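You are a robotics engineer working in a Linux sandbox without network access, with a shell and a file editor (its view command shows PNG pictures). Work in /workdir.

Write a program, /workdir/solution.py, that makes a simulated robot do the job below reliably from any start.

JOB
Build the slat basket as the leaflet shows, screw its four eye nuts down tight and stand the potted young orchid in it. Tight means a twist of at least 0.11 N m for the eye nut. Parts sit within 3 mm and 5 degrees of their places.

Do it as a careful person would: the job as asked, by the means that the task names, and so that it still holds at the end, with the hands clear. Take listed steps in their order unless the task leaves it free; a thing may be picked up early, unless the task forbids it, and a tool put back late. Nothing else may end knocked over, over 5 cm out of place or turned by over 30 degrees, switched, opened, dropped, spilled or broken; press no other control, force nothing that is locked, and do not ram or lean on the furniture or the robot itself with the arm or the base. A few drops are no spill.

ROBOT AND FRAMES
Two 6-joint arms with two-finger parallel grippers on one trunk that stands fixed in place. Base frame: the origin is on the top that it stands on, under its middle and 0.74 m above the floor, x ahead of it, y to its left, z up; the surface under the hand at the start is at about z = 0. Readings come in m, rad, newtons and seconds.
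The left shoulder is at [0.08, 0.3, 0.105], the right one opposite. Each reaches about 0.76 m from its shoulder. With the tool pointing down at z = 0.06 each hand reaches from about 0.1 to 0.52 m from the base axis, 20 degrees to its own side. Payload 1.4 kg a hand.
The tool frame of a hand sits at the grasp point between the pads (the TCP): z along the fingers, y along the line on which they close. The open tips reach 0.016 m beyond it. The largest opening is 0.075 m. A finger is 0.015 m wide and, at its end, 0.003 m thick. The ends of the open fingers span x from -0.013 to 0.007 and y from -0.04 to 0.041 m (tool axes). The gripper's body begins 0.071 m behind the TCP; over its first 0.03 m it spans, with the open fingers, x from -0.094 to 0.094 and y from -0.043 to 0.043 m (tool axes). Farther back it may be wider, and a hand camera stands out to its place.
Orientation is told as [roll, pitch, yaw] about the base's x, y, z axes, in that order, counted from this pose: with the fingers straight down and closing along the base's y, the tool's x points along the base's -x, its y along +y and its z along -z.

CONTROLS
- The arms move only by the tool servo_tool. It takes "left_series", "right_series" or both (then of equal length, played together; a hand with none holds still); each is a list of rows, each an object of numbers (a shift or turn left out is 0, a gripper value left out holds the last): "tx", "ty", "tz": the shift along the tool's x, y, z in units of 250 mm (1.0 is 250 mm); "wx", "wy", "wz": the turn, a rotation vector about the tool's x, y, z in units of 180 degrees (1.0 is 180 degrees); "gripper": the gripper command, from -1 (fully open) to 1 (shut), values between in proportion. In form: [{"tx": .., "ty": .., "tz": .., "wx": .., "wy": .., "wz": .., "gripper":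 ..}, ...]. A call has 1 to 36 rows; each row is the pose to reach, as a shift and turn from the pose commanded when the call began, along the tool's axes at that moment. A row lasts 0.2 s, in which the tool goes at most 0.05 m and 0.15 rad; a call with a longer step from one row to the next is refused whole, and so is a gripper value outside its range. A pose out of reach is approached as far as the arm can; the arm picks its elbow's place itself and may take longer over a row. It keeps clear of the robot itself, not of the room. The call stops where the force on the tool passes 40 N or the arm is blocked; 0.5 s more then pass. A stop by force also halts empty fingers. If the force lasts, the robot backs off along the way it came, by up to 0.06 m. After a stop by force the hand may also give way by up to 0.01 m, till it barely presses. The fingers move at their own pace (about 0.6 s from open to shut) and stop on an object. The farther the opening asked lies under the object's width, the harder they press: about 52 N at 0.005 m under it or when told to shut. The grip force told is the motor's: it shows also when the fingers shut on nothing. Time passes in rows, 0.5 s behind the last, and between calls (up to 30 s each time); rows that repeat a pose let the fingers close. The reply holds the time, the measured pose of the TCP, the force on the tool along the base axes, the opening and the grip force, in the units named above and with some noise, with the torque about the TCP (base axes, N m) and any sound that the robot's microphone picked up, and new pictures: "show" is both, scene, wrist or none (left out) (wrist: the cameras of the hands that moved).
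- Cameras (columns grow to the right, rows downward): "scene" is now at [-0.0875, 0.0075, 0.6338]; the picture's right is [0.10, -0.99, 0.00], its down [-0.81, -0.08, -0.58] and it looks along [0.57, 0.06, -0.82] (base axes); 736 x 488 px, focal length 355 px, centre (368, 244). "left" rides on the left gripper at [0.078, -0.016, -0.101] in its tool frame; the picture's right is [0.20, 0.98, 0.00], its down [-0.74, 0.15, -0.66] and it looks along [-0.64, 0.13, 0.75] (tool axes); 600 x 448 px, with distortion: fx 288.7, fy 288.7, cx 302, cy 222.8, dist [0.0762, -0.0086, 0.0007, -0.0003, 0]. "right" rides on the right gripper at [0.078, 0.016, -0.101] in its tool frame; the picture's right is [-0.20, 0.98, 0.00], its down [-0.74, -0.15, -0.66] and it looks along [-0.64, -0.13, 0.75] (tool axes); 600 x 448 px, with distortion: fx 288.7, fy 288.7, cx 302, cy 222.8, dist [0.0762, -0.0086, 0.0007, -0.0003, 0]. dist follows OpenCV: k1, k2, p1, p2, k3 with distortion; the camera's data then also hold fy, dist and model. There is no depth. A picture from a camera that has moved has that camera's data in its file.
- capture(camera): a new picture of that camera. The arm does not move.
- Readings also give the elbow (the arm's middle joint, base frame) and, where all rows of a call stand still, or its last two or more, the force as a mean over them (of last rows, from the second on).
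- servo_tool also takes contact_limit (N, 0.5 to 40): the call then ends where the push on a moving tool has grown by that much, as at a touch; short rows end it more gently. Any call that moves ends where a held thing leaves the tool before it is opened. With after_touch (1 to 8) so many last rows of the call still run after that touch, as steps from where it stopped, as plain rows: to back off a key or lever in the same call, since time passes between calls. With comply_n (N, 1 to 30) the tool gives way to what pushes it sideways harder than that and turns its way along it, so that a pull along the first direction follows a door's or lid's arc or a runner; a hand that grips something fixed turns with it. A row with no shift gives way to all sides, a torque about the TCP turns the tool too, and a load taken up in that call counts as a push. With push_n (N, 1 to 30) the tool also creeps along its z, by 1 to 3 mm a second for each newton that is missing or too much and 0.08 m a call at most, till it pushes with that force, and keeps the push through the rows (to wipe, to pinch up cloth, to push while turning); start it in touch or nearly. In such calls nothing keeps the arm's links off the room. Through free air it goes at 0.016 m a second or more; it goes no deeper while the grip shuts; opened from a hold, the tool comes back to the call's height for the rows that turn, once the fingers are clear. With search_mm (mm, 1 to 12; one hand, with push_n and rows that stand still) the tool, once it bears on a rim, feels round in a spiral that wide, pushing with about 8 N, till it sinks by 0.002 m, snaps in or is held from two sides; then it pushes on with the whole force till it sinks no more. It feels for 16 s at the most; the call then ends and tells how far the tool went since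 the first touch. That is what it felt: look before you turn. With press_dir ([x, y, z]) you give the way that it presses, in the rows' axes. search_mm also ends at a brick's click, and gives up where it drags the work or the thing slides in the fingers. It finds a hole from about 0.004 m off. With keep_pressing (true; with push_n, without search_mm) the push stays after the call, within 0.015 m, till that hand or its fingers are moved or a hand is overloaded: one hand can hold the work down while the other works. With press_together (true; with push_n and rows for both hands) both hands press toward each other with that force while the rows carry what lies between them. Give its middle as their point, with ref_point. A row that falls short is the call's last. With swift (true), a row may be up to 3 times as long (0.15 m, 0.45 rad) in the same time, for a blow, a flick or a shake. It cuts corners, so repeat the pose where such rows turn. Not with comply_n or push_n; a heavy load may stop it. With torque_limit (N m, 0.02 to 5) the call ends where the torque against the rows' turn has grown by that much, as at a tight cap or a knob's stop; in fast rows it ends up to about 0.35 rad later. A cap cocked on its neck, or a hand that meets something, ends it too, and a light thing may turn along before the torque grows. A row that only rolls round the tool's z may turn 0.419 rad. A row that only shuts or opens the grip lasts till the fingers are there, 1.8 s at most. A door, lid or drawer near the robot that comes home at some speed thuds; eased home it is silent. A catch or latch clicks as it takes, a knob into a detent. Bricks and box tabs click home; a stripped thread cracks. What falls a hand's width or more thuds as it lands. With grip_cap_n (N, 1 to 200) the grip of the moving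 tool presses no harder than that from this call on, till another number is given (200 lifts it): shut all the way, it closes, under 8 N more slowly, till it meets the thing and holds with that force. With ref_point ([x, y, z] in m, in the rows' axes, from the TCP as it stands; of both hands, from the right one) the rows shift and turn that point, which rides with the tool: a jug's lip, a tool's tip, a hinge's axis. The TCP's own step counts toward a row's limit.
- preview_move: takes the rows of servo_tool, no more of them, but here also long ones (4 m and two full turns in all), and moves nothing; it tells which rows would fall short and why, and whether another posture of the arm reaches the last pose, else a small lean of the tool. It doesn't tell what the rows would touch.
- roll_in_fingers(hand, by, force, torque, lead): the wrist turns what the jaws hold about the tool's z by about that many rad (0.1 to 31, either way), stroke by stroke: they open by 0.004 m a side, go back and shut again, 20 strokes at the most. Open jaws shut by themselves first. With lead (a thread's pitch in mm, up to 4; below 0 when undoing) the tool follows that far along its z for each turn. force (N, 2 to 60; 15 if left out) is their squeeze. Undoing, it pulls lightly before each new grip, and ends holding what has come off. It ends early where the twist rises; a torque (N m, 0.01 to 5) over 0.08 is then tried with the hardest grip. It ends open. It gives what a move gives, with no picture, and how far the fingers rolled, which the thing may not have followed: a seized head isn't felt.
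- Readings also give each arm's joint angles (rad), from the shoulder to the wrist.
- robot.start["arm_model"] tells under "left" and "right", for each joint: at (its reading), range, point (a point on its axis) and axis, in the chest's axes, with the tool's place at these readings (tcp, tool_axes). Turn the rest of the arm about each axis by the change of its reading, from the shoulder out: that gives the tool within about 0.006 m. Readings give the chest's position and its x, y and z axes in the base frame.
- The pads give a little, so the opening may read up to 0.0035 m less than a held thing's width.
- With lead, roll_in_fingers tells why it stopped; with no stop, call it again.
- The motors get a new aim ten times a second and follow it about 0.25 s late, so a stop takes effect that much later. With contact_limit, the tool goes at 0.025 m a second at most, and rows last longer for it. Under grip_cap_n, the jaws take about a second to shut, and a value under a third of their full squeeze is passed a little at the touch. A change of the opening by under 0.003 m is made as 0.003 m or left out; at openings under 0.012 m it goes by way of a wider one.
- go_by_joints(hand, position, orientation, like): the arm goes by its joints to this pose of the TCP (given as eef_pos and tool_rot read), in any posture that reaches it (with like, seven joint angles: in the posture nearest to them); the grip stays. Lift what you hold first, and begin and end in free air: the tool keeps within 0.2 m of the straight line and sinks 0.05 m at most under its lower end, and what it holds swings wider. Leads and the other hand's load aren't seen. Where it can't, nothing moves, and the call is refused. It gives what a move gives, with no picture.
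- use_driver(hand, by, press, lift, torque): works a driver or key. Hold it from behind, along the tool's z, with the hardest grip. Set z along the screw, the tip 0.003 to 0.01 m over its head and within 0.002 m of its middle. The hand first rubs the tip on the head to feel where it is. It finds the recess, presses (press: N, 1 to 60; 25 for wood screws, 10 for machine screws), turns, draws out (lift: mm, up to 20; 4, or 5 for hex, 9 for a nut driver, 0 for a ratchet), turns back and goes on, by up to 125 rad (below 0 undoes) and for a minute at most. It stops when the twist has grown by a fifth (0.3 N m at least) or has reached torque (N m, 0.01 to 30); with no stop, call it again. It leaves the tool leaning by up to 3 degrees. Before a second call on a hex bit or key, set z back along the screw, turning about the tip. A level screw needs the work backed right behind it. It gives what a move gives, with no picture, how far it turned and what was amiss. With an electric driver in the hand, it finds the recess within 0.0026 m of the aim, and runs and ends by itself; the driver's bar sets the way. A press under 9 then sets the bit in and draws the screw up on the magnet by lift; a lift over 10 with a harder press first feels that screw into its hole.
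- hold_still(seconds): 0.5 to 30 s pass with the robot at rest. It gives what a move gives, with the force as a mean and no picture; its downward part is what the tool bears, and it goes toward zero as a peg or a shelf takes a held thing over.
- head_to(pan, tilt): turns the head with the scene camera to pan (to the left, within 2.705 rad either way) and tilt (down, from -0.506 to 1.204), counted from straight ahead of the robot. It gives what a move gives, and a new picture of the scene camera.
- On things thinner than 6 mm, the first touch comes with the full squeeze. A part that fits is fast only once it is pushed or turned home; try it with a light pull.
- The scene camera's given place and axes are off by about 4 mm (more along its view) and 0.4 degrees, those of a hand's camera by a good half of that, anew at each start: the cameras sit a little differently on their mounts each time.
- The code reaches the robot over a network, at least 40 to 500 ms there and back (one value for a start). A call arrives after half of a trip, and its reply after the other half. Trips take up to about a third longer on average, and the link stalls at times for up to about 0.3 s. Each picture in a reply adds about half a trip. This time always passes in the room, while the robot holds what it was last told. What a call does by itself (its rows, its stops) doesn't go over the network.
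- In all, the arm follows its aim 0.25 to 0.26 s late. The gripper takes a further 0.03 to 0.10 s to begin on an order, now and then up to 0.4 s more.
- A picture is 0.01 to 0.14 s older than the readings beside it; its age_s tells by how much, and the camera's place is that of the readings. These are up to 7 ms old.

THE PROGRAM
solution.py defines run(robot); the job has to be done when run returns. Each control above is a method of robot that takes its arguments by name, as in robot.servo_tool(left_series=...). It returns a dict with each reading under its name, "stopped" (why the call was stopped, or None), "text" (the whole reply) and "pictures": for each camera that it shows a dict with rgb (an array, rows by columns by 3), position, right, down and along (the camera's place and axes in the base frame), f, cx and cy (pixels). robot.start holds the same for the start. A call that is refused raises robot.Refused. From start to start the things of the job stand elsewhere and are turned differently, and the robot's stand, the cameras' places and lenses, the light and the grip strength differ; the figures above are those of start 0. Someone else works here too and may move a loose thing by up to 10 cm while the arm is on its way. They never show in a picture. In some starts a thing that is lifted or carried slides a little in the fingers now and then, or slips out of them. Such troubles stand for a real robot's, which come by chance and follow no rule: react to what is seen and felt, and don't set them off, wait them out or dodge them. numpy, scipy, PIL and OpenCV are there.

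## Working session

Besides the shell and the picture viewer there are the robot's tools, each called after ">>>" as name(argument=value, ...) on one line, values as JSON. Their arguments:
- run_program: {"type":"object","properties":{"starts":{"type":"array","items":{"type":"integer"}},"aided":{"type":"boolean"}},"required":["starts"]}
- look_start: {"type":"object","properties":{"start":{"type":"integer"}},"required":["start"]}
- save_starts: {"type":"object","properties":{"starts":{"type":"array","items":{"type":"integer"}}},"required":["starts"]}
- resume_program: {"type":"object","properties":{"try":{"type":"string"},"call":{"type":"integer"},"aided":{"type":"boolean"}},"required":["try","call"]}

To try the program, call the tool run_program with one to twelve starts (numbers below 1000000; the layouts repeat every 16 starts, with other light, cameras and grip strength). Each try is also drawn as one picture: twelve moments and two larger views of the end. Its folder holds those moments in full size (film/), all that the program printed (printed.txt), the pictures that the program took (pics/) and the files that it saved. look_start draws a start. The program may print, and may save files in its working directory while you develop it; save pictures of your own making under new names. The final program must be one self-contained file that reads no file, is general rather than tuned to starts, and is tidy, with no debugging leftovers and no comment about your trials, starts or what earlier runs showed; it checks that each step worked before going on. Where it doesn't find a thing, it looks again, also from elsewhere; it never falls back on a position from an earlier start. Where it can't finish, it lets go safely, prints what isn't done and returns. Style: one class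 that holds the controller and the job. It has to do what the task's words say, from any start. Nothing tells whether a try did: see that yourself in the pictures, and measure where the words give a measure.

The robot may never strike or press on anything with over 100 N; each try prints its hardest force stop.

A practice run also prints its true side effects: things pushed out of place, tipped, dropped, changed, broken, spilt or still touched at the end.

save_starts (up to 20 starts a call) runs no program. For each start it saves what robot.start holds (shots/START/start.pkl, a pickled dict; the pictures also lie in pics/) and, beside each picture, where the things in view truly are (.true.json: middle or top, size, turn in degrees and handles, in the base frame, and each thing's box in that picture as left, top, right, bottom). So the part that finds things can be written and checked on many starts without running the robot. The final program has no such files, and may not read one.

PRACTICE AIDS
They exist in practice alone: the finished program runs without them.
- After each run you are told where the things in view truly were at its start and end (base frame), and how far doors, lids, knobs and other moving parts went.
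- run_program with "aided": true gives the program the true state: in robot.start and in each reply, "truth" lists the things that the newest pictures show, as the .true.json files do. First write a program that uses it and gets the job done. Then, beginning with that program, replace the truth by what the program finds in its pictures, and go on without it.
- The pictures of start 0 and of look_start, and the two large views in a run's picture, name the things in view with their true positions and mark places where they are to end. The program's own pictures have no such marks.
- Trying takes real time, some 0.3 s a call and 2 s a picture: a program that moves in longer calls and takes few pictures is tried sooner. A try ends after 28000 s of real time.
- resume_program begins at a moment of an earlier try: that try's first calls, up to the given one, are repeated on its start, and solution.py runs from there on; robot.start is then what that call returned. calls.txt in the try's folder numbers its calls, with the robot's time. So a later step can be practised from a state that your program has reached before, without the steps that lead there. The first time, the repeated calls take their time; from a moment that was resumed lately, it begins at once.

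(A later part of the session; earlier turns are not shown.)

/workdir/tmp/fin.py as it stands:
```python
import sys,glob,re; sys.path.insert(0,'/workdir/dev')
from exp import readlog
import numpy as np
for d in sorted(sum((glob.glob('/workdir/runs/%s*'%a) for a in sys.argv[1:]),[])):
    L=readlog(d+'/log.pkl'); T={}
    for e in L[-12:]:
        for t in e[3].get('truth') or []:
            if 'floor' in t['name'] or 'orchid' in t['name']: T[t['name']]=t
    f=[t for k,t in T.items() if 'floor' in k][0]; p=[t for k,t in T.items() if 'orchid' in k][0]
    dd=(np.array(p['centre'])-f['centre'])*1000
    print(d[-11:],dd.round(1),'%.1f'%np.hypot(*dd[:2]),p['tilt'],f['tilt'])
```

>>> run_program(starts=[60,61,62,63,64,65,66,67,68,69,70,71], aided=true)

```text
start 60: the program ran to its end; ended at 1308 s after 524 calls; force stops 0; side effects: none; picture: runs/042_start60/film.png
truly, at the start (base frame, m): slat basket floor middle [0.356, 0.05, 0.049], turned -91.0 degrees; dark slat middle [0.224, 0.192, 0.008], turned 55.0 degrees; dark slat middle [0.197, 0.38, 0.008], turned -63.0 degrees; pale slat middle [0.339, -0.157, 0.008], turned -93.0 degrees; pale slat middle [0.485, 0.061, 0.008], turned -62.0 degrees; dark slat middle [0.416, 0.225, 0.008], turned -93.0 degrees; dark slat middle [0.473, 0.35, 0.008], turned 98.0 degrees; pale slat middle [0.246, -0.134, 0.008], turned -22.0 degrees; pale slat middle [0.465, -0.186, 0.008], turned -36.0 degrees; potted young orchid middle [0.269, -0.327, 0.06], turned -32.0 degrees; eye nut middle [0.37, 0.243, 0.006], turned -89.0 degrees; eye nut middle [0.248, 0.047, 0.006], turned -124.0 degrees; eye nut middle [0.272, -0.055, 0.006], turned 171.0 degrees; eye nut middle [0.477, -0.28, 0.006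], turned 137.0 degrees; blue mister middle [0.401, 0.462, 0.042], turned -90.0 degrees; blue mister middle [0.453, 0.462, 0.042], turned -90.0 degrees
truly, at the end (base frame, m): slat basket floor middle [0.206, 0.063, 0.049], turned -76.0 degrees; dark slat middle [0.193, 0.113, 0.037], turned -166.0 degrees; dark slat middle [0.218, 0.012, 0.067], turned 14.0 degrees; pale slat middle [0.256, 0.075, 0.082], turned -76.0 degrees; pale slat middle [0.156, 0.05, 0.082], turned -76.0 degrees; dark slat middle [0.193, 0.113, 0.067], turned 14.0 degrees; dark slat middle [0.219, 0.012, 0.037], turned -166.0 degrees; pale slat middle [0.156, 0.05, 0.052], turned -76.0 degrees; pale slat middle [0.256, 0.075, 0.052], turned 104.0 degrees; potted young orchid middle [0.205, 0.062, 0.09], turned 102.0 degrees; eye nut middle [0.244, 0.125, 0.108], turned 18.0 degrees; eye nut middle [0.168, 0.0, 0.108], turned -49.0 degrees; eye nut middle [0.143, 0.101, 0.108], turned -27.0 degrees; eye nut middle [0.269, 0.025, 0.108], turned -178.0 degrees
calls 524 sim 1308 real 1902 left {'orchid': 0, 'dark slat': 0, 'pale slat': 0, 'nut': 0}

start 61: the program ran to its end; ended at 1556 s after 627 calls; force stops 1, the hardest at 41 N; side effects: none; picture: runs/042_start61/film.png
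truly, at the start (base frame, m): slat basket floor middle [0.424, 0.04, 0.049], turned -148.0 degrees; dark slat middle [0.172, 0.07, 0.008], turned 167.0 degrees; dark slat middle [0.151, 0.208, 0.008], turned 118.0 degrees; pale slat middle [0.366, -0.09, 0.008], turned -7.0 degrees; pale slat middle [0.211, -0.061, 0.008], turned -39.0 degrees; dark slat middle [0.486, 0.233, 0.008], turned -114.0 degrees; dark slat middle [0.385, 0.233, 0.008], turned 94.0 degrees; pale slat middle [0.409, -0.233, 0.008], turned 68.0 degrees; pale slat middle [0.552, -0.259, 0.008], turned 170.0 degrees; potted young orchid middle [0.155, -0.215, 0.06], turned 84.0 degrees; eye nut middle [0.317, 0.303, 0.006], turned -37.0 degrees; eye nut middle [0.306, -0.21, 0.006], turned 109.0 degrees; eye nut middle [0.334, 0.182, 0.006], turned 158.0 degrees; blue mister middle [0.401, 0.462, 0.042], turned -90.0 degrees; blue mister middle [0.453, 0.462, 0.042], turned -90.0 degrees; red dripper middle [0.349, 0.462, 0.027], turned -90.0 degrees
truly, at the end (base frame, m): slat basket floor middle [0.201, 0.087, 0.049], turned 94.0 degrees; dark slat middle [0.198, 0.139, 0.067], turned -176.0 degrees; dark slat middle [0.197, 0.139, 0.037], turned -177.0 degrees; pale slat middle [0.253, 0.091, 0.052], turned 94.0 degrees; pale slat middle [0.149, 0.085, 0.052], turned -86.0 degrees; dark slat middle [0.204, 0.036, 0.037], turned 4.0 degrees; dark slat middle [0.204, 0.036, 0.067], turned -176.0 degrees; pale slat middle [0.15, 0.084, 0.082], turned 94.0 degrees; pale slat middle [0.253, 0.091, 0.082], turned -86.0 degrees; potted young orchid middle [0.2, 0.088, 0.09], turned 161.0 degrees; eye nut middle [0.256, 0.039, 0.108], turned 12.0 degrees; eye nut middle [0.146, 0.136,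 0.108], turned -4.0 degrees; eye nut middle [0.152, 0.032, 0.108], turned -56.0 degrees; eye nut middle [0.25, 0.143, 0.108], turned 6.0 degrees
calls 627 sim 1556 real 2053 left {'orchid': 0, 'dark slat': 0, 'pale slat': 0, 'nut': 0}
60 take: the dark slat is not where it was seen
184 onto_rods: the pale slat is not in the fingers
208 lay: the nut is not in the fingers
405 gauge: the nut is not in the fingers

start 62: the program ran to its end; ended at 1254 s after 526 calls; force stops 0; side effects: none; picture: runs/042_start62/film.png
truly, at the start (base frame, m): slat basket floor middle [0.325, -0.079, 0.049], turned -84.0 degrees; dark slat middle [0.389, 0.196, 0.008], turned 92.0 degrees; dark slat middle [0.163, 0.159, 0.008], turned 127.0 degrees; pale slat middle [0.332, -0.379, 0.008], turned 21.0 degrees; pale slat middle [0.35, -0.259, 0.008], turned -78.0 degrees; dark slat middle [0.351, 0.085, 0.008], turned 164.0 degrees; dark slat middle [0.456, 0.134, 0.008], turned 85.0 degrees; pale slat middle [0.505, -0.413, 0.008], turned -155.0 degrees; pale slat middle [0.489, -0.147, 0.008], turned -94.0 degrees; potted young orchid middle [0.171, -0.203, 0.06], turned 20.0 degrees; eye nut middle [0.176, -0.075, 0.006], turned -140.0 degrees; eye nut middle [0.441, 0.265, 0.006], turned -133.0 degrees; eye nut middle [0.51, -0.327, 0.006], turned 47.0 degrees; eye nut middle [0.267, -0.207, 0.006], turned 41.0 degrees; blue mister middle [0.401, 0.362, 0.042], turned -90.0 degrees; blue mister middle [0.453, 0.362, 0.042], turned -90.0 degrees
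truly, at the end (base frame, m): slat basket floor middle [0.221, 0.048, 0.049], turned -82.0 degrees; dark slat middle [0.213, 0.1, 0.067], turned -172.0 degrees; dark slat middle [0.229, -0.003, 0.037], turned 9.0 degrees; pale slat middle [0.17, 0.041, 0.052], turned 99.0 degrees; pale slat middle [0.272, 0.056, 0.052], turned 99.0 degrees; dark slat middle [0.214, 0.1, 0.037], turned -172.0 degrees; dark slat middle [0.229, -0.003, 0.067], turned -172.0 degrees; pale slat middle [0.17, 0.041, 0.082], turned -81.0 degrees; pale slat middle [0.272, 0.056, 0.082], turned -82.0 degrees; potted young orchid middle [0.221, 0.05, 0.09], turned -16.0 degrees; eye nut middle [0.28, 0.004, 0.108], turned -161.0 degrees; eye nut middle [0.162, 0.092, 0.108], turned 162.0 degrees; eye nut middle [0.265, 0.107, 0.108], turned 12.0 degrees; eye nut middle [0.177, -0.011, 0.108], turned 111.0 degrees
calls 526 sim 1254 real 1807 left {'orchid': 0, 'dark slat': 0, 'pale slat': 0, 'nut': 0}

start 63: the program ran to its end; ended at 1195 s after 522 calls; force stops 0; side effects: none; picture: runs/042_start63/film.png
truly, at the start (base frame, m): slat basket floor middle [0.37, 0.007, 0.049], turned -91.0 degrees; dark slat middle [0.158, 0.049, 0.008], turned 180.0 degrees; dark slat middle [0.252, 0.152, 0.008], turned 140.0 degrees; pale slat middle [0.355, -0.384, 0.008], turned 124.0 degrees; pale slat middle [0.488, -0.08, 0.008], turned 78.0 degrees; dark slat middle [0.525, 0.267, 0.008], turned 74.0 degrees; dark slat middle [0.398, 0.16, 0.008], turned -125.0 degrees; pale slat middle [0.434, -0.305, 0.008], turned -93.0 degrees; pale slat middle [0.506, -0.284, 0.008], turned -89.0 degrees; potted young orchid middle [0.262, -0.241, 0.06], turned 98.0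 degrees; eye nut middle [0.096, 0.174, 0.006], turned -157.0 degrees; eye nut middle [0.143, -0.063, 0.006], turned 63.0 degrees; eye nut middle [0.211, -0.127, 0.006], turned -156.0 degrees; eye nut middle [0.36, -0.186, 0.006], turned 22.0 degrees; blue mister middle [0.401, 0.362, 0.042], turned -90.0 degrees; blue mister middle [0.453, 0.362, 0.042], turned -90.0 degrees
truly, at the end (base frame, m): slat basket floor middle [0.258, -0.02, 0.049], turned -82.0 degrees; dark slat middle [0.265, -0.072, 0.037], turned 8.0 degrees; dark slat middle [0.265, -0.072, 0.067], turned 8.0 degrees; pale slat middle [0.206, -0.028, 0.082], turned -82.0 degrees; pale slat middle [0.309, -0.013, 0.052], turned 98.0 degrees; dark slat middle [0.25, 0.031, 0.067], turned 8.0 degrees; dark slat middle [0.251, 0.031, 0.037], turned -172.0 degrees; pale slat middle [0.207, -0.028, 0.052], turned -82.0 degrees; pale slat middle [0.309, -0.014, 0.082], turned -82.0 degrees; potted young orchid middle [0.258, -0.021, 0.09], turned 122.0 degrees; eye nut middle [0.302, 0.038, 0.108], turned -165.0 degrees; eye nut middle [0.214, -0.079, 0.108], turned -78.0 degrees; eye nut middle [0.199, 0.024, 0.108], turned -176.0 degrees; eye nut middle [0.317, -0.065, 0.108], turned -73.0 degrees
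calls 522 sim 1195 real 1834 left {'orchid': 0, 'dark slat': 0, 'pale slat': 0, 'nut': 0}

start 64: the program ran to its end; ended at 1444 s after 596 calls; force stops 1, the hardest at 41 N; side effects: none; picture: runs/042_start64/film.png
truly, at the start (base frame, m): slat basket floor middle [0.397, 0.096, 0.049], turned -84.0 degrees; dark slat middle [0.439, 0.286, 0.008], turned 101.0 degrees; dark slat middle [0.214, 0.275, 0.008], turned 33.0 degrees; pale slat middle [0.312, -0.229, 0.008], turned -72.0 degrees; pale slat middle [0.373, -0.075, 0.008], turned -89.0 degrees; dark slat middle [0.199, 0.096, 0.008], turned 154.0 degrees; pale slat middle [0.548, -0.231, 0.008], turned 99.0 degrees; pale slat middle [0.43, -0.075, 0.008], turned -101.0 degrees; potted young orchid middle [0.318, -0.052, 0.06], turned -171.0 degrees; eye nut middle [0.475, 0.428, 0.006], turned -69.0 degrees; eye nut middle [0.227, -0.006, 0.006], turned -111.0 degrees; eye nut middle [0.203, -0.136, 0.006], turned -34.0 degrees; eye nut middle [0.334, 0.26, 0.006], turned 179.0 degrees; blue mister middle [0.401, 0.512, 0.042], turned -90.0 degrees; blue mister middle [0.453, 0.512, 0.042], turned -90.0 degrees; outlet block middle [0.375, 0.54, 0.009], turned -90.0 degrees
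truly, at the end (base frame, m): slat basket floor middle [0.215, 0.129, 0.049], turned 3.0 degrees; dark slat middle [0.163, 0.126, 0.037], turned 93.0 degrees; dark slat middle [0.163, 0.126, 0.067], turned -87.0 degrees; pale slat middle [0.217, 0.077, 0.052], turned -177.0 degrees; pale slat middle [0.213, 0.18, 0.082], turned -177.0 degrees; dark slat middle [0.267, 0.131, 0.067], turned -87.0 degrees; dark slat middle [0.266, 0.131, 0.037], turned 93.0 degrees; pale slat middle [0.218, 0.078, 0.082], turned 3.0 degrees; pale slat middle [0.213, 0.181, 0.052], turned 3.0 degrees; potted young orchid middle [0.215, 0.129, 0.09], turned -153.0 degrees; eye nut middle [0.264, 0.184, 0.108], turned -154.0 degrees; eye nut middle [0.16, 0.178, 0.108], turned -170.0 degrees; eye nut middle [0.27, 0.08, 0.108], turned 28.0 degrees; eye nut middle [0.166, 0.074, 0.108], turned 179.0 degrees
calls 596 sim 1444 real 1973 left {'orchid': 0, 'dark slat': 0, 'pale slat': 0, 'nut': 0}
159 lay: the pale slat is not in the fingers

start 65: the program ran to its end; ended at 1224 s after 535 calls; force stops 1, the hardest at 41 N; side effects: none; picture: runs/042_start65/film.png
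truly, at the start (base frame, m): slat basket floor middle [0.189, -0.007, 0.049], turned 163.0 degrees; dark slat middle [0.235, 0.338, 0.008], turned 172.0 degrees; dark slat middle [0.368, 0.209, 0.008], turned -86.0 degrees; pale slat middle [0.565, -0.272, 0.008], turned -47.0 degrees; pale slat middle [0.382, -0.149, 0.008], turned -91.0 degrees; dark slat middle [0.449, 0.225, 0.008], turned -86.0 degrees; dark slat middle [0.575, 0.324, 0.008], turned 17.0 degrees; pale slat middle [0.255, -0.198, 0.008], turned -112.0 degrees; pale slat middle [0.464, -0.088, 0.008], turned -39.0 degrees; potted young orchid middle [0.331, -0.034, 0.06], turned -89.0 degrees; eye nut middle [0.361, 0.355, 0.006], turned -105.0 degrees; eye nut middle [0.498, 0.015, 0.006], turned 96.0 degrees; eye nut middle [0.383, 0.046, 0.006], turned -148.0 degrees; eye nut middle [0.329, -0.149, 0.006], turned 66.0 degrees; blue mister middle [0.401, 0.462, 0.042], turned -90.0 degrees; blue mister middle [0.453, 0.462, 0.042], turned -90.0 degrees
truly, at the end (base frame, m): slat basket floor middle [0.21, 0.096, 0.049], turned 105.0 degrees; dark slat middle [0.197, 0.147, 0.037], turned -165.0 degrees; dark slat middle [0.224, 0.047, 0.037], turned -165.0 degrees; pale slat middle [0.16, 0.082, 0.082], turned 105.0 degrees; pale slat middle [0.261, 0.11, 0.052], turned -75.0 degrees; dark slat middle [0.224, 0.047, 0.067], turned 15.0 degrees; dark slat middle [0.197, 0.147, 0.067], turned 15.0 degrees; pale slat middle [0.16, 0.083, 0.052], turned -75.0 degrees; pale slat middle [0.26, 0.11, 0.082], turned -75.0 degrees; potted young orchid middle [0.211, 0.099, 0.09], turned -58.0 degrees; eye nut middle [0.173, 0.033, 0.108], turned 6.0 degrees; eye nut middle [0.146, 0.133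, 0.108], turned 172.0 degrees; eye nut middle [0.246, 0.16, 0.108], turned 24.0 degrees; eye nut middle [0.274, 0.06, 0.108], turned 5.0 degrees
calls 535 sim 1224 real 1770 left {'orchid': 0, 'dark slat': 0, 'pale slat': 0, 'nut': 0}
354 grasp: the nut is not in the fingers
441 take: the nut is not in the fingers

start 66: the program ran to its end; ended at 1260 s after 580 calls; force stops 1, the hardest at 40 N; side effects: none; picture: runs/042_start66/film.png
truly, at the start (base frame, m): slat basket floor middle [0.374, -0.171, 0.049], turned 87.0 degrees; dark slat middle [0.17, 0.088, 0.008], turned 175.0 degrees; dark slat middle [0.239, -0.022, 0.008], turned -139.0 degrees; pale slat middle [0.521, -0.565, 0.008], turned 150.0 degrees; pale slat middle [0.172, -0.21, 0.008], turned 94.0 degrees; dark slat middle [0.365, 0.136, 0.008], turned 148.0 degrees; dark slat middle [0.505, 0.045, 0.008], turned 81.0 degrees; pale slat middle [0.473, -0.46, 0.008], turned -178.0 degrees; pale slat middle [0.385, -0.38, 0.008], turned -11.0 degrees; potted young orchid middle [0.33, -0.56, 0.06], turned -160.0 degrees; eye nut middle [0.423, -0.009, 0.006], turned 55.0 degrees; eye nut middle [0.327, 0.041, 0.006], turned 9.0 degrees; eye nut middle [0.343, -0.305, 0.006], turned -101.0 degrees; eye nut middle [0.547, -0.405, 0.006], turned -115.0 degrees; blue mister middle [0.401, 0.262, 0.042], turned -90.0 degrees; blue mister middle [0.453, 0.318, 0.042], turned -90.0 degrees
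truly, at the end (base frame, m): slat basket floor middle [0.214, -0.033, 0.049], turned 90.0 degrees; dark slat middle [0.213, -0.085, 0.067], turned 180.0 degrees; dark slat middle [0.213, -0.084, 0.037], turned 180.0 degrees; pale slat middle [0.163, -0.033, 0.082], turned -90.0 degrees; pale slat middle [0.266, -0.033, 0.082], turned 90.0 degrees; dark slat middle [0.215, 0.019, 0.037], turned 180.0 degrees; dark slat middle [0.215, 0.019, 0.067], turned -180.0 degrees; pale slat middle [0.266, -0.033, 0.052], turned -90.0 degrees; pale slat middle [0.162, -0.032, 0.052], turned 90.0 degrees; potted young orchid middle [0.213, -0.033, 0.09], turned -54.0 degrees; eye nut middle [0.266, 0.019, 0.108], turned 18.0 degrees; eye nut middle [0.162, -0.084, 0.108], turned 125.0 degrees; eye nut middle [0.162, 0.02, 0.108], turned -34.0 degrees; eye nut middle [0.266, -0.085, 0.108], turned -69.0 degrees
calls 580 sim 1260 real 1874 left {'orchid': 0, 'dark slat': 0, 'pale slat': 0, 'nut': 0}

start 67: the program ran to its end; ended at 1224 s after 538 calls; force stops 2, the hardest at 43 N; side effects: none; picture: runs/042_start67/film.png
truly, at the start (base frame, m): slat basket floor middle [0.431, 0.081, 0.049], turned -138.0 degrees; dark slat middle [0.334, 0.272, 0.008], turned 38.0 degrees; dark slat middle [0.465, 0.303, 0.008], turned 81.0 degrees; pale slat middle [0.365, -0.315, 0.008], turned -73.0 degrees; pale slat middle [0.38, -0.14, 0.008], turned -88.0 degrees; dark slat middle [0.215, 0.034, 0.008], turned -27.0 degrees; dark slat middle [0.192, 0.228, 0.008], turned -68.0 degrees; pale slat middle [0.443, -0.178, 0.008], turned -90.0 degrees; pale slat middle [0.493, -0.147, 0.008], turned -103.0 degrees; potted young orchid middle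 [0.222, -0.324, 0.06], turned -70.0 degrees; eye nut middle [0.185, 0.12, 0.006], turned -133.0 degrees; eye nut middle [0.314, -0.065, 0.006], turned -114.0 degrees; eye nut middle [0.264, -0.156, 0.006], turned -93.0 degrees; eye nut middle [0.151, -0.195, 0.006], turned 165.0 degrees; blue mister middle [0.401, 0.462, 0.042], turned -90.0 degrees; blue mister middle [0.453, 0.462, 0.042], turned -90.0 degrees
truly, at the end (base frame, m): slat basket floor middle [0.196, -0.089, 0.049], turned 62.0 degrees; dark slat middle [0.221, -0.043, 0.037], turned -28.0 degrees; dark slat middle [0.171, -0.134, 0.037], turned -29.0 degrees; pale slat middle [0.15, -0.065, 0.052], turned 62.0 degrees; pale slat middle [0.242, -0.114, 0.052], turned -118.0 degrees; dark slat middle [0.22, -0.043, 0.067], turned 151.0 degrees; dark slat middle [0.172, -0.134, 0.067], turned -28.0 degrees; pale slat middle [0.15, -0.064, 0.082], turned -118.0 degrees; pale slat middle [0.242, -0.113, 0.082], turned -118.0 degrees; potted young orchid middle [0.196, -0.089, 0.09], turned -68.0 degrees; eye nut middle [0.126, -0.11, 0.108], turned 147.0 degrees; eye nut middle [0.175, -0.019, 0.108], turned 143.0 degrees; eye nut middle [0.267, -0.068, 0.108], turned 112.0 degrees; eye nut middle [0.217, -0.159, 0.108], turned -80.0 degrees
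calls 538 sim 1224 real 1792 left {'orchid': 0, 'dark slat': 0, 'pale slat': 0, 'nut': 0}

start 68: the program ran to its end; ended at 1300 s after 521 calls; force stops 0; side effects: none; picture: runs/042_start68/film.png
truly, at the start (base frame, m): slat basket floor middle [0.385, 0.14, 0.049], turned -80.0 degrees; dark slat middle [0.334, 0.369, 0.008], turned -86.0 degrees; dark slat middle [0.375, 0.247, 0.008], turned 175.0 degrees; pale slat middle [0.209, 0.03, 0.008], turned 128.0 degrees; pale slat middle [0.111, -0.115, 0.008], turned 139.0 degrees; dark slat middle [0.456, 0.383, 0.008], turned -86.0 degrees; dark slat middle [0.503, 0.334, 0.008], turned 100.0 degrees; pale slat middle [0.443, -0.227, 0.008], turned 113.0 degrees; pale slat middle [0.449, 0.006, 0.008], turned -24.0 degrees; potted young orchid middle [0.328, -0.227, 0.06], turned -163.0 degrees; eye nut middle [0.225, 0.135, 0.006], turned -138.0 degrees; eye nut middle [0.147, 0.135, 0.006], turned -66.0 degrees; eye nut middle [0.192, 0.217, 0.006], turned -152.0 degrees; blue mister middle [0.401, 0.562, 0.042], turned -90.0 degrees; slat basket leaflet middle [0.644, 0.15, 0.133], turned -90.0 degrees; blue mister middle [0.453, 0.562, 0.042], turned -90.0 degrees
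truly, at the end (base frame, m): slat basket floor middle [0.234, 0.005, 0.049], turned -86.0 degrees; dark slat middle [0.237, -0.047, 0.037], turned -176.0 degrees; dark slat middle [0.23, 0.057, 0.037], turned -175.0 degrees; pale slat middle [0.182, 0.002, 0.052], turned 95.0 degrees; pale slat middle [0.285, 0.008, 0.082], turned 94.0 degrees; dark slat middle [0.231, 0.057, 0.067], turned -176.0 degrees; dark slat middle [0.237, -0.047, 0.067], turned -176.0 degrees; pale slat middle [0.182, 0.001, 0.082], turned -86.0 degrees; pale slat middle [0.285, 0.008, 0.052], turned -86.0 degrees; potted young orchid middle [0.233, 0.004, 0.09], turned -113.0 degrees; eye nut middle [0.289, -0.043, 0.108], turned 117.0 degrees; eye nut middle [0.178, 0.053, 0.108], turned -168.0 degrees; eye nut middle [0.185, -0.051, 0.108], turned 137.0 degrees; eye nut middle [0.282, 0.06, 0.108], turned -151.0 degrees
calls 521 sim 1300 real 1847 left {'orchid': 0, 'dark slat': 0, 'pale slat': 0, 'nut': 0}

start 69: the program ran to its end; ended at 1242 s after 483 calls; force stops 0; side effects: none; picture: runs/042_start69/film.png
truly, at the start (base frame, m): slat basket floor middle [0.166, 0.022, 0.049], turned -6.0 degrees; dark slat middle [0.197, 0.422, 0.008], turned 140.0 degrees; dark slat middle [0.424, 0.38, 0.008], turned -104.0 degrees; pale slat middle [0.188, -0.112, 0.008], turned -176.0 degrees; pale slat middle [0.492, 0.106, 0.008], turned 102.0 degrees; dark slat middle [0.341, 0.084, 0.008], turned 94.0 degrees; dark slat middle [0.481, 0.282, 0.008], turned -85.0 degrees; pale slat middle [0.258, 0.208, 0.008], turned 157.0 degrees; pale slat middle [0.595, -0.044, 0.008], turned -180.0 degrees; potted young orchid middle [0.551, -0.201, 0.06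], turned 7.0 degrees; eye nut middle [0.283, 0.106, 0.006], turned 163.0 degrees; eye nut middle [0.318, 0.332, 0.006], turned 142.0 degrees; eye nut middle [0.267, -0.203, 0.006], turned -75.0 degrees; eye nut middle [0.43, -0.176, 0.006], turned 76.0 degrees; slat basket leaflet middle [0.641, 0.218, 0.133], turned -91.0 degrees; blue mister middle [0.453, 0.562, 0.042], turned -90.0 degrees
truly, at the end (base frame, m): slat basket floor middle [0.213, -0.015, 0.049], turned -91.0 degrees; dark slat middle [0.214, 0.037, 0.067], turned 178.0 degrees; dark slat middle [0.215, 0.037, 0.037], turned 178.0 degrees; pale slat middle [0.266, -0.016, 0.052], turned -91.0 degrees; pale slat middle [0.162, -0.014, 0.082], turned 89.0 degrees; dark slat middle [0.212, -0.067, 0.067], turned 178.0 degrees; dark slat middle [0.212, -0.067, 0.037], turned -1.0 degrees; pale slat middle [0.161, -0.014, 0.052], turned 88.0 degrees; pale slat middle [0.265, -0.016, 0.082], turned -91.0 degrees; potted young orchid middle [0.214, -0.015, 0.09], turned 51.0 degrees; eye nut middle [0.266, 0.036, 0.108], turned -157.0 degrees; eye nut middle [0.162, 0.038, 0.108], turned 3.0 degrees; eye nut middle [0.264, -0.068, 0.108], turned -72.0 degrees; eye nut middle [0.16, -0.066, 0.108], turned -38.0 degrees
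calls 483 sim 1242 real 1781 left {'orchid': 0, 'dark slat': 0, 'pale slat': 0, 'nut': 0}

start 70: the program ran to its end; ended at 1787 s after 655 calls; force stops 0; side effects: none; picture: runs/042_start70/film.png
truly, at the start (base frame, m): slat basket floor middle [0.365, -0.15, 0.049], turned -90.0 degrees; dark slat middle [0.253, -0.192, 0.008], turned -101.0 degrees; dark slat middle [0.193, -0.086, 0.008], turned 81.0 degrees; pale slat middle [0.365, -0.338, 0.008], turned -98.0 degrees; pale slat middle [0.469, -0.237, 0.008], turned -85.0 degrees; dark slat middle [0.458, 0.069, 0.008], turned -70.0 degrees; dark slat middle [0.248, 0.106, 0.008], turned -105.0 degrees; pale slat middle [0.365, -0.494, 0.008], turned -13.0 degrees; pale slat middle [0.144, -0.358, 0.008], turned -94.0 degrees; potted young orchid middle [0.288, -0.358, 0.06], turned -7.0 degrees; eye nut middle [0.367, 0.034, 0.006], turned -87.0 degrees; eye nut middle [0.125, 0.046, 0.006], turned 19.0 degrees; eye nut middle [0.214, -0.305, 0.006], turned -88.0 degrees; eye nut middle [0.291, -0.045, 0.006], turned 145.0 degrees; blue mister middle [0.401, 0.262, 0.042], turned -90.0 degrees; blue mister middle [0.453, 0.318, 0.042], turned -90.0 degrees
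truly, at the end (base frame, m): slat basket floor middle [0.243, 0.092, 0.049], turned -58.0 degrees; dark slat middle [0.271, 0.047, 0.067], turned -148.0 degrees; dark slat middle [0.215, 0.135, 0.067], turned 32.0 degrees; pale slat middle [0.199, 0.064, 0.082], turned 122.0 degrees; pale slat middle [0.287, 0.119, 0.052], turned -58.0 degrees; dark slat middle [0.216, 0.136, 0.037], turned -148.0 degrees; dark slat middle [0.27, 0.048, 0.037], turned -148.0 degrees; pale slat middle [0.199, 0.065, 0.052], turned 122.0 degrees; pale slat middle [0.287, 0.119, 0.082], turned -57.0 degrees; potted young orchid middle [0.288, -0.358, 0.06], turned -7.0 degrees; eye nut middle [0.171, 0.108, 0.108], turned 176.0 degrees; eye nut middle [0.26, 0.163, 0.108], turned -170.0 degrees; eye nut middle [0.226, 0.02, 0.108], turned -64.0 degrees; eye nut middle [0.039, 0.041, 0.006], turned -151.0 degrees
calls 655 sim 1787 real 2057 left {'orchid': 1, 'dark slat': 0, 'pale slat': 0, 'nut': 1}
16 take: the dark slat is not in the fingers
54 grasp: the nut is not in the fingers
222 gauge: the nut is not in the fingers
250 take: the nut is not in the fingers
260 gauge: the nut is not in the fingers
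342 lay: there is no free way to a pose
440 lay: the nut is not in the fingers
525 choose_grip: there is no way to grip the nut
534 add: a part is not to be found
546 add: a part is not to be found
548 choose_grip: there is no way to grip the nut
559 choose_grip: there is no way to grip the nut

start 71: the program ran to its end; ended at 1441 s after 581 calls; force stops 0; side effects: none; picture: runs/042_start71/film.png
truly, at the start (base frame, m): slat basket floor middle [0.384, 0.014, 0.049], turned 91.0 degrees; dark slat middle [0.16, 0.147, 0.008], turned 131.0 degrees; dark slat middle [0.371, 0.22, 0.008], turned 108.0 degrees; pale slat middle [0.289, -0.379, 0.008], turned 153.0 degrees; pale slat middle [0.296, -0.264, 0.008], turned 31.0 degrees; dark slat middle [0.441, 0.182, 0.008], turned -95.0 degrees; dark slat middle [0.586, 0.301, 0.008], turned 10.0 degrees; pale slat middle [0.408, -0.174, 0.008], turned -91.0 degrees; pale slat middle [0.511, -0.256, 0.008], turned 161.0 degrees; potted young orchid middle [0.16, -0.088, 0.06], turned 144.0 degrees; eye nut middle [0.525, 0.366, 0.006], turned -167.0 degrees; eye nut middle [0.273, -0.071, 0.006], turned 52.0 degrees; eye nut middle [0.355, -0.138, 0.006], turned 133.0 degrees; eye nut middle [0.486, -0.137, 0.006], turned 71.0 degrees; blue mister middle [0.401, 0.462, 0.042], turned -90.0 degrees; blue mister middle [0.453, 0.462, 0.042], turned -90.0 degrees
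truly, at the end (base frame, m): slat basket floor middle [0.262, 0.111, 0.049], turned 127.0 degrees; dark slat middle [0.294, 0.071, 0.067], turned 37.0 degrees; dark slat middle [0.23, 0.153, 0.037], turned -142.0 degrees; pale slat middle [0.303, 0.143, 0.082], turned -53.0 degrees; pale slat middle [0.303, 0.143, 0.052], turned 127.0 degrees; dark slat middle [0.293, 0.07, 0.037], turned 37.0 degrees; dark slat middle [0.231, 0.153, 0.067], turned 38.0 degrees; pale slat middle [0.221, 0.079, 0.082], turned -52.0 degrees; pale slat middle [0.221, 0.08, 0.052], turned -53.0 degrees; potted young orchid middle [0.263, 0.111, 0.09], turned -178.0 degrees; eye nut middle [0.335, 0.102, 0.108], turned 41.0 degrees; eye nut middle [0.272, 0.184, 0.108], turned -149.0 degrees; eye nut middle [0.189, 0.121, 0.108], turned 179.0 degrees; eye nut middle [0.252, 0.038, 0.108], turned 13.0 degrees
calls 581 sim 1441 real 1946 left {'orchid': 0, 'dark slat': 0, 'pale slat': 0, 'nut': 0}
```

```bash
cd /workdir; ls; wc -l src/*.py; python3 tmp/fin.py 042
```

```text
dev
old_src
pics
runs
shots
solution.py
src
start0
tmp
   61 src/_head.py
  237 src/a_geometry.py
  170 src/a_kit.py
  332 src/b_vision.py
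  198 src/m_arm.py
  216 src/n_world.py
  199 src/o_plan.py
  407 src/p_job.py
 1820 total
042_start60 [-1. -1. 41.] 1.4 0 0
042_start61 [-1.  1. 41.] 1.4 0 0
042_start62 [ 0.  2. 41.] 2.0 0 0
042_start63 [ 0. -1. 41.] 1.0 0 0
042_start64 [ 0.  0. 41.] 0.0 0 0
042_start65 [ 1.  3. 41.] 3.2 0 0
042_start66 [-1.  0. 41.] 1.0 0 0
042_start67 [ 0.  0. 41.] 0.0 0 0
042_start68 [-1. -1. 41.] 1.4 0 0
042_start69 [ 1.  0. 41.] 1.0 0 0
042_start70 [  45. -450.   11.] 452.2 0 0
042_start71 [ 1.  0. 41.] 1.0 0 0
```

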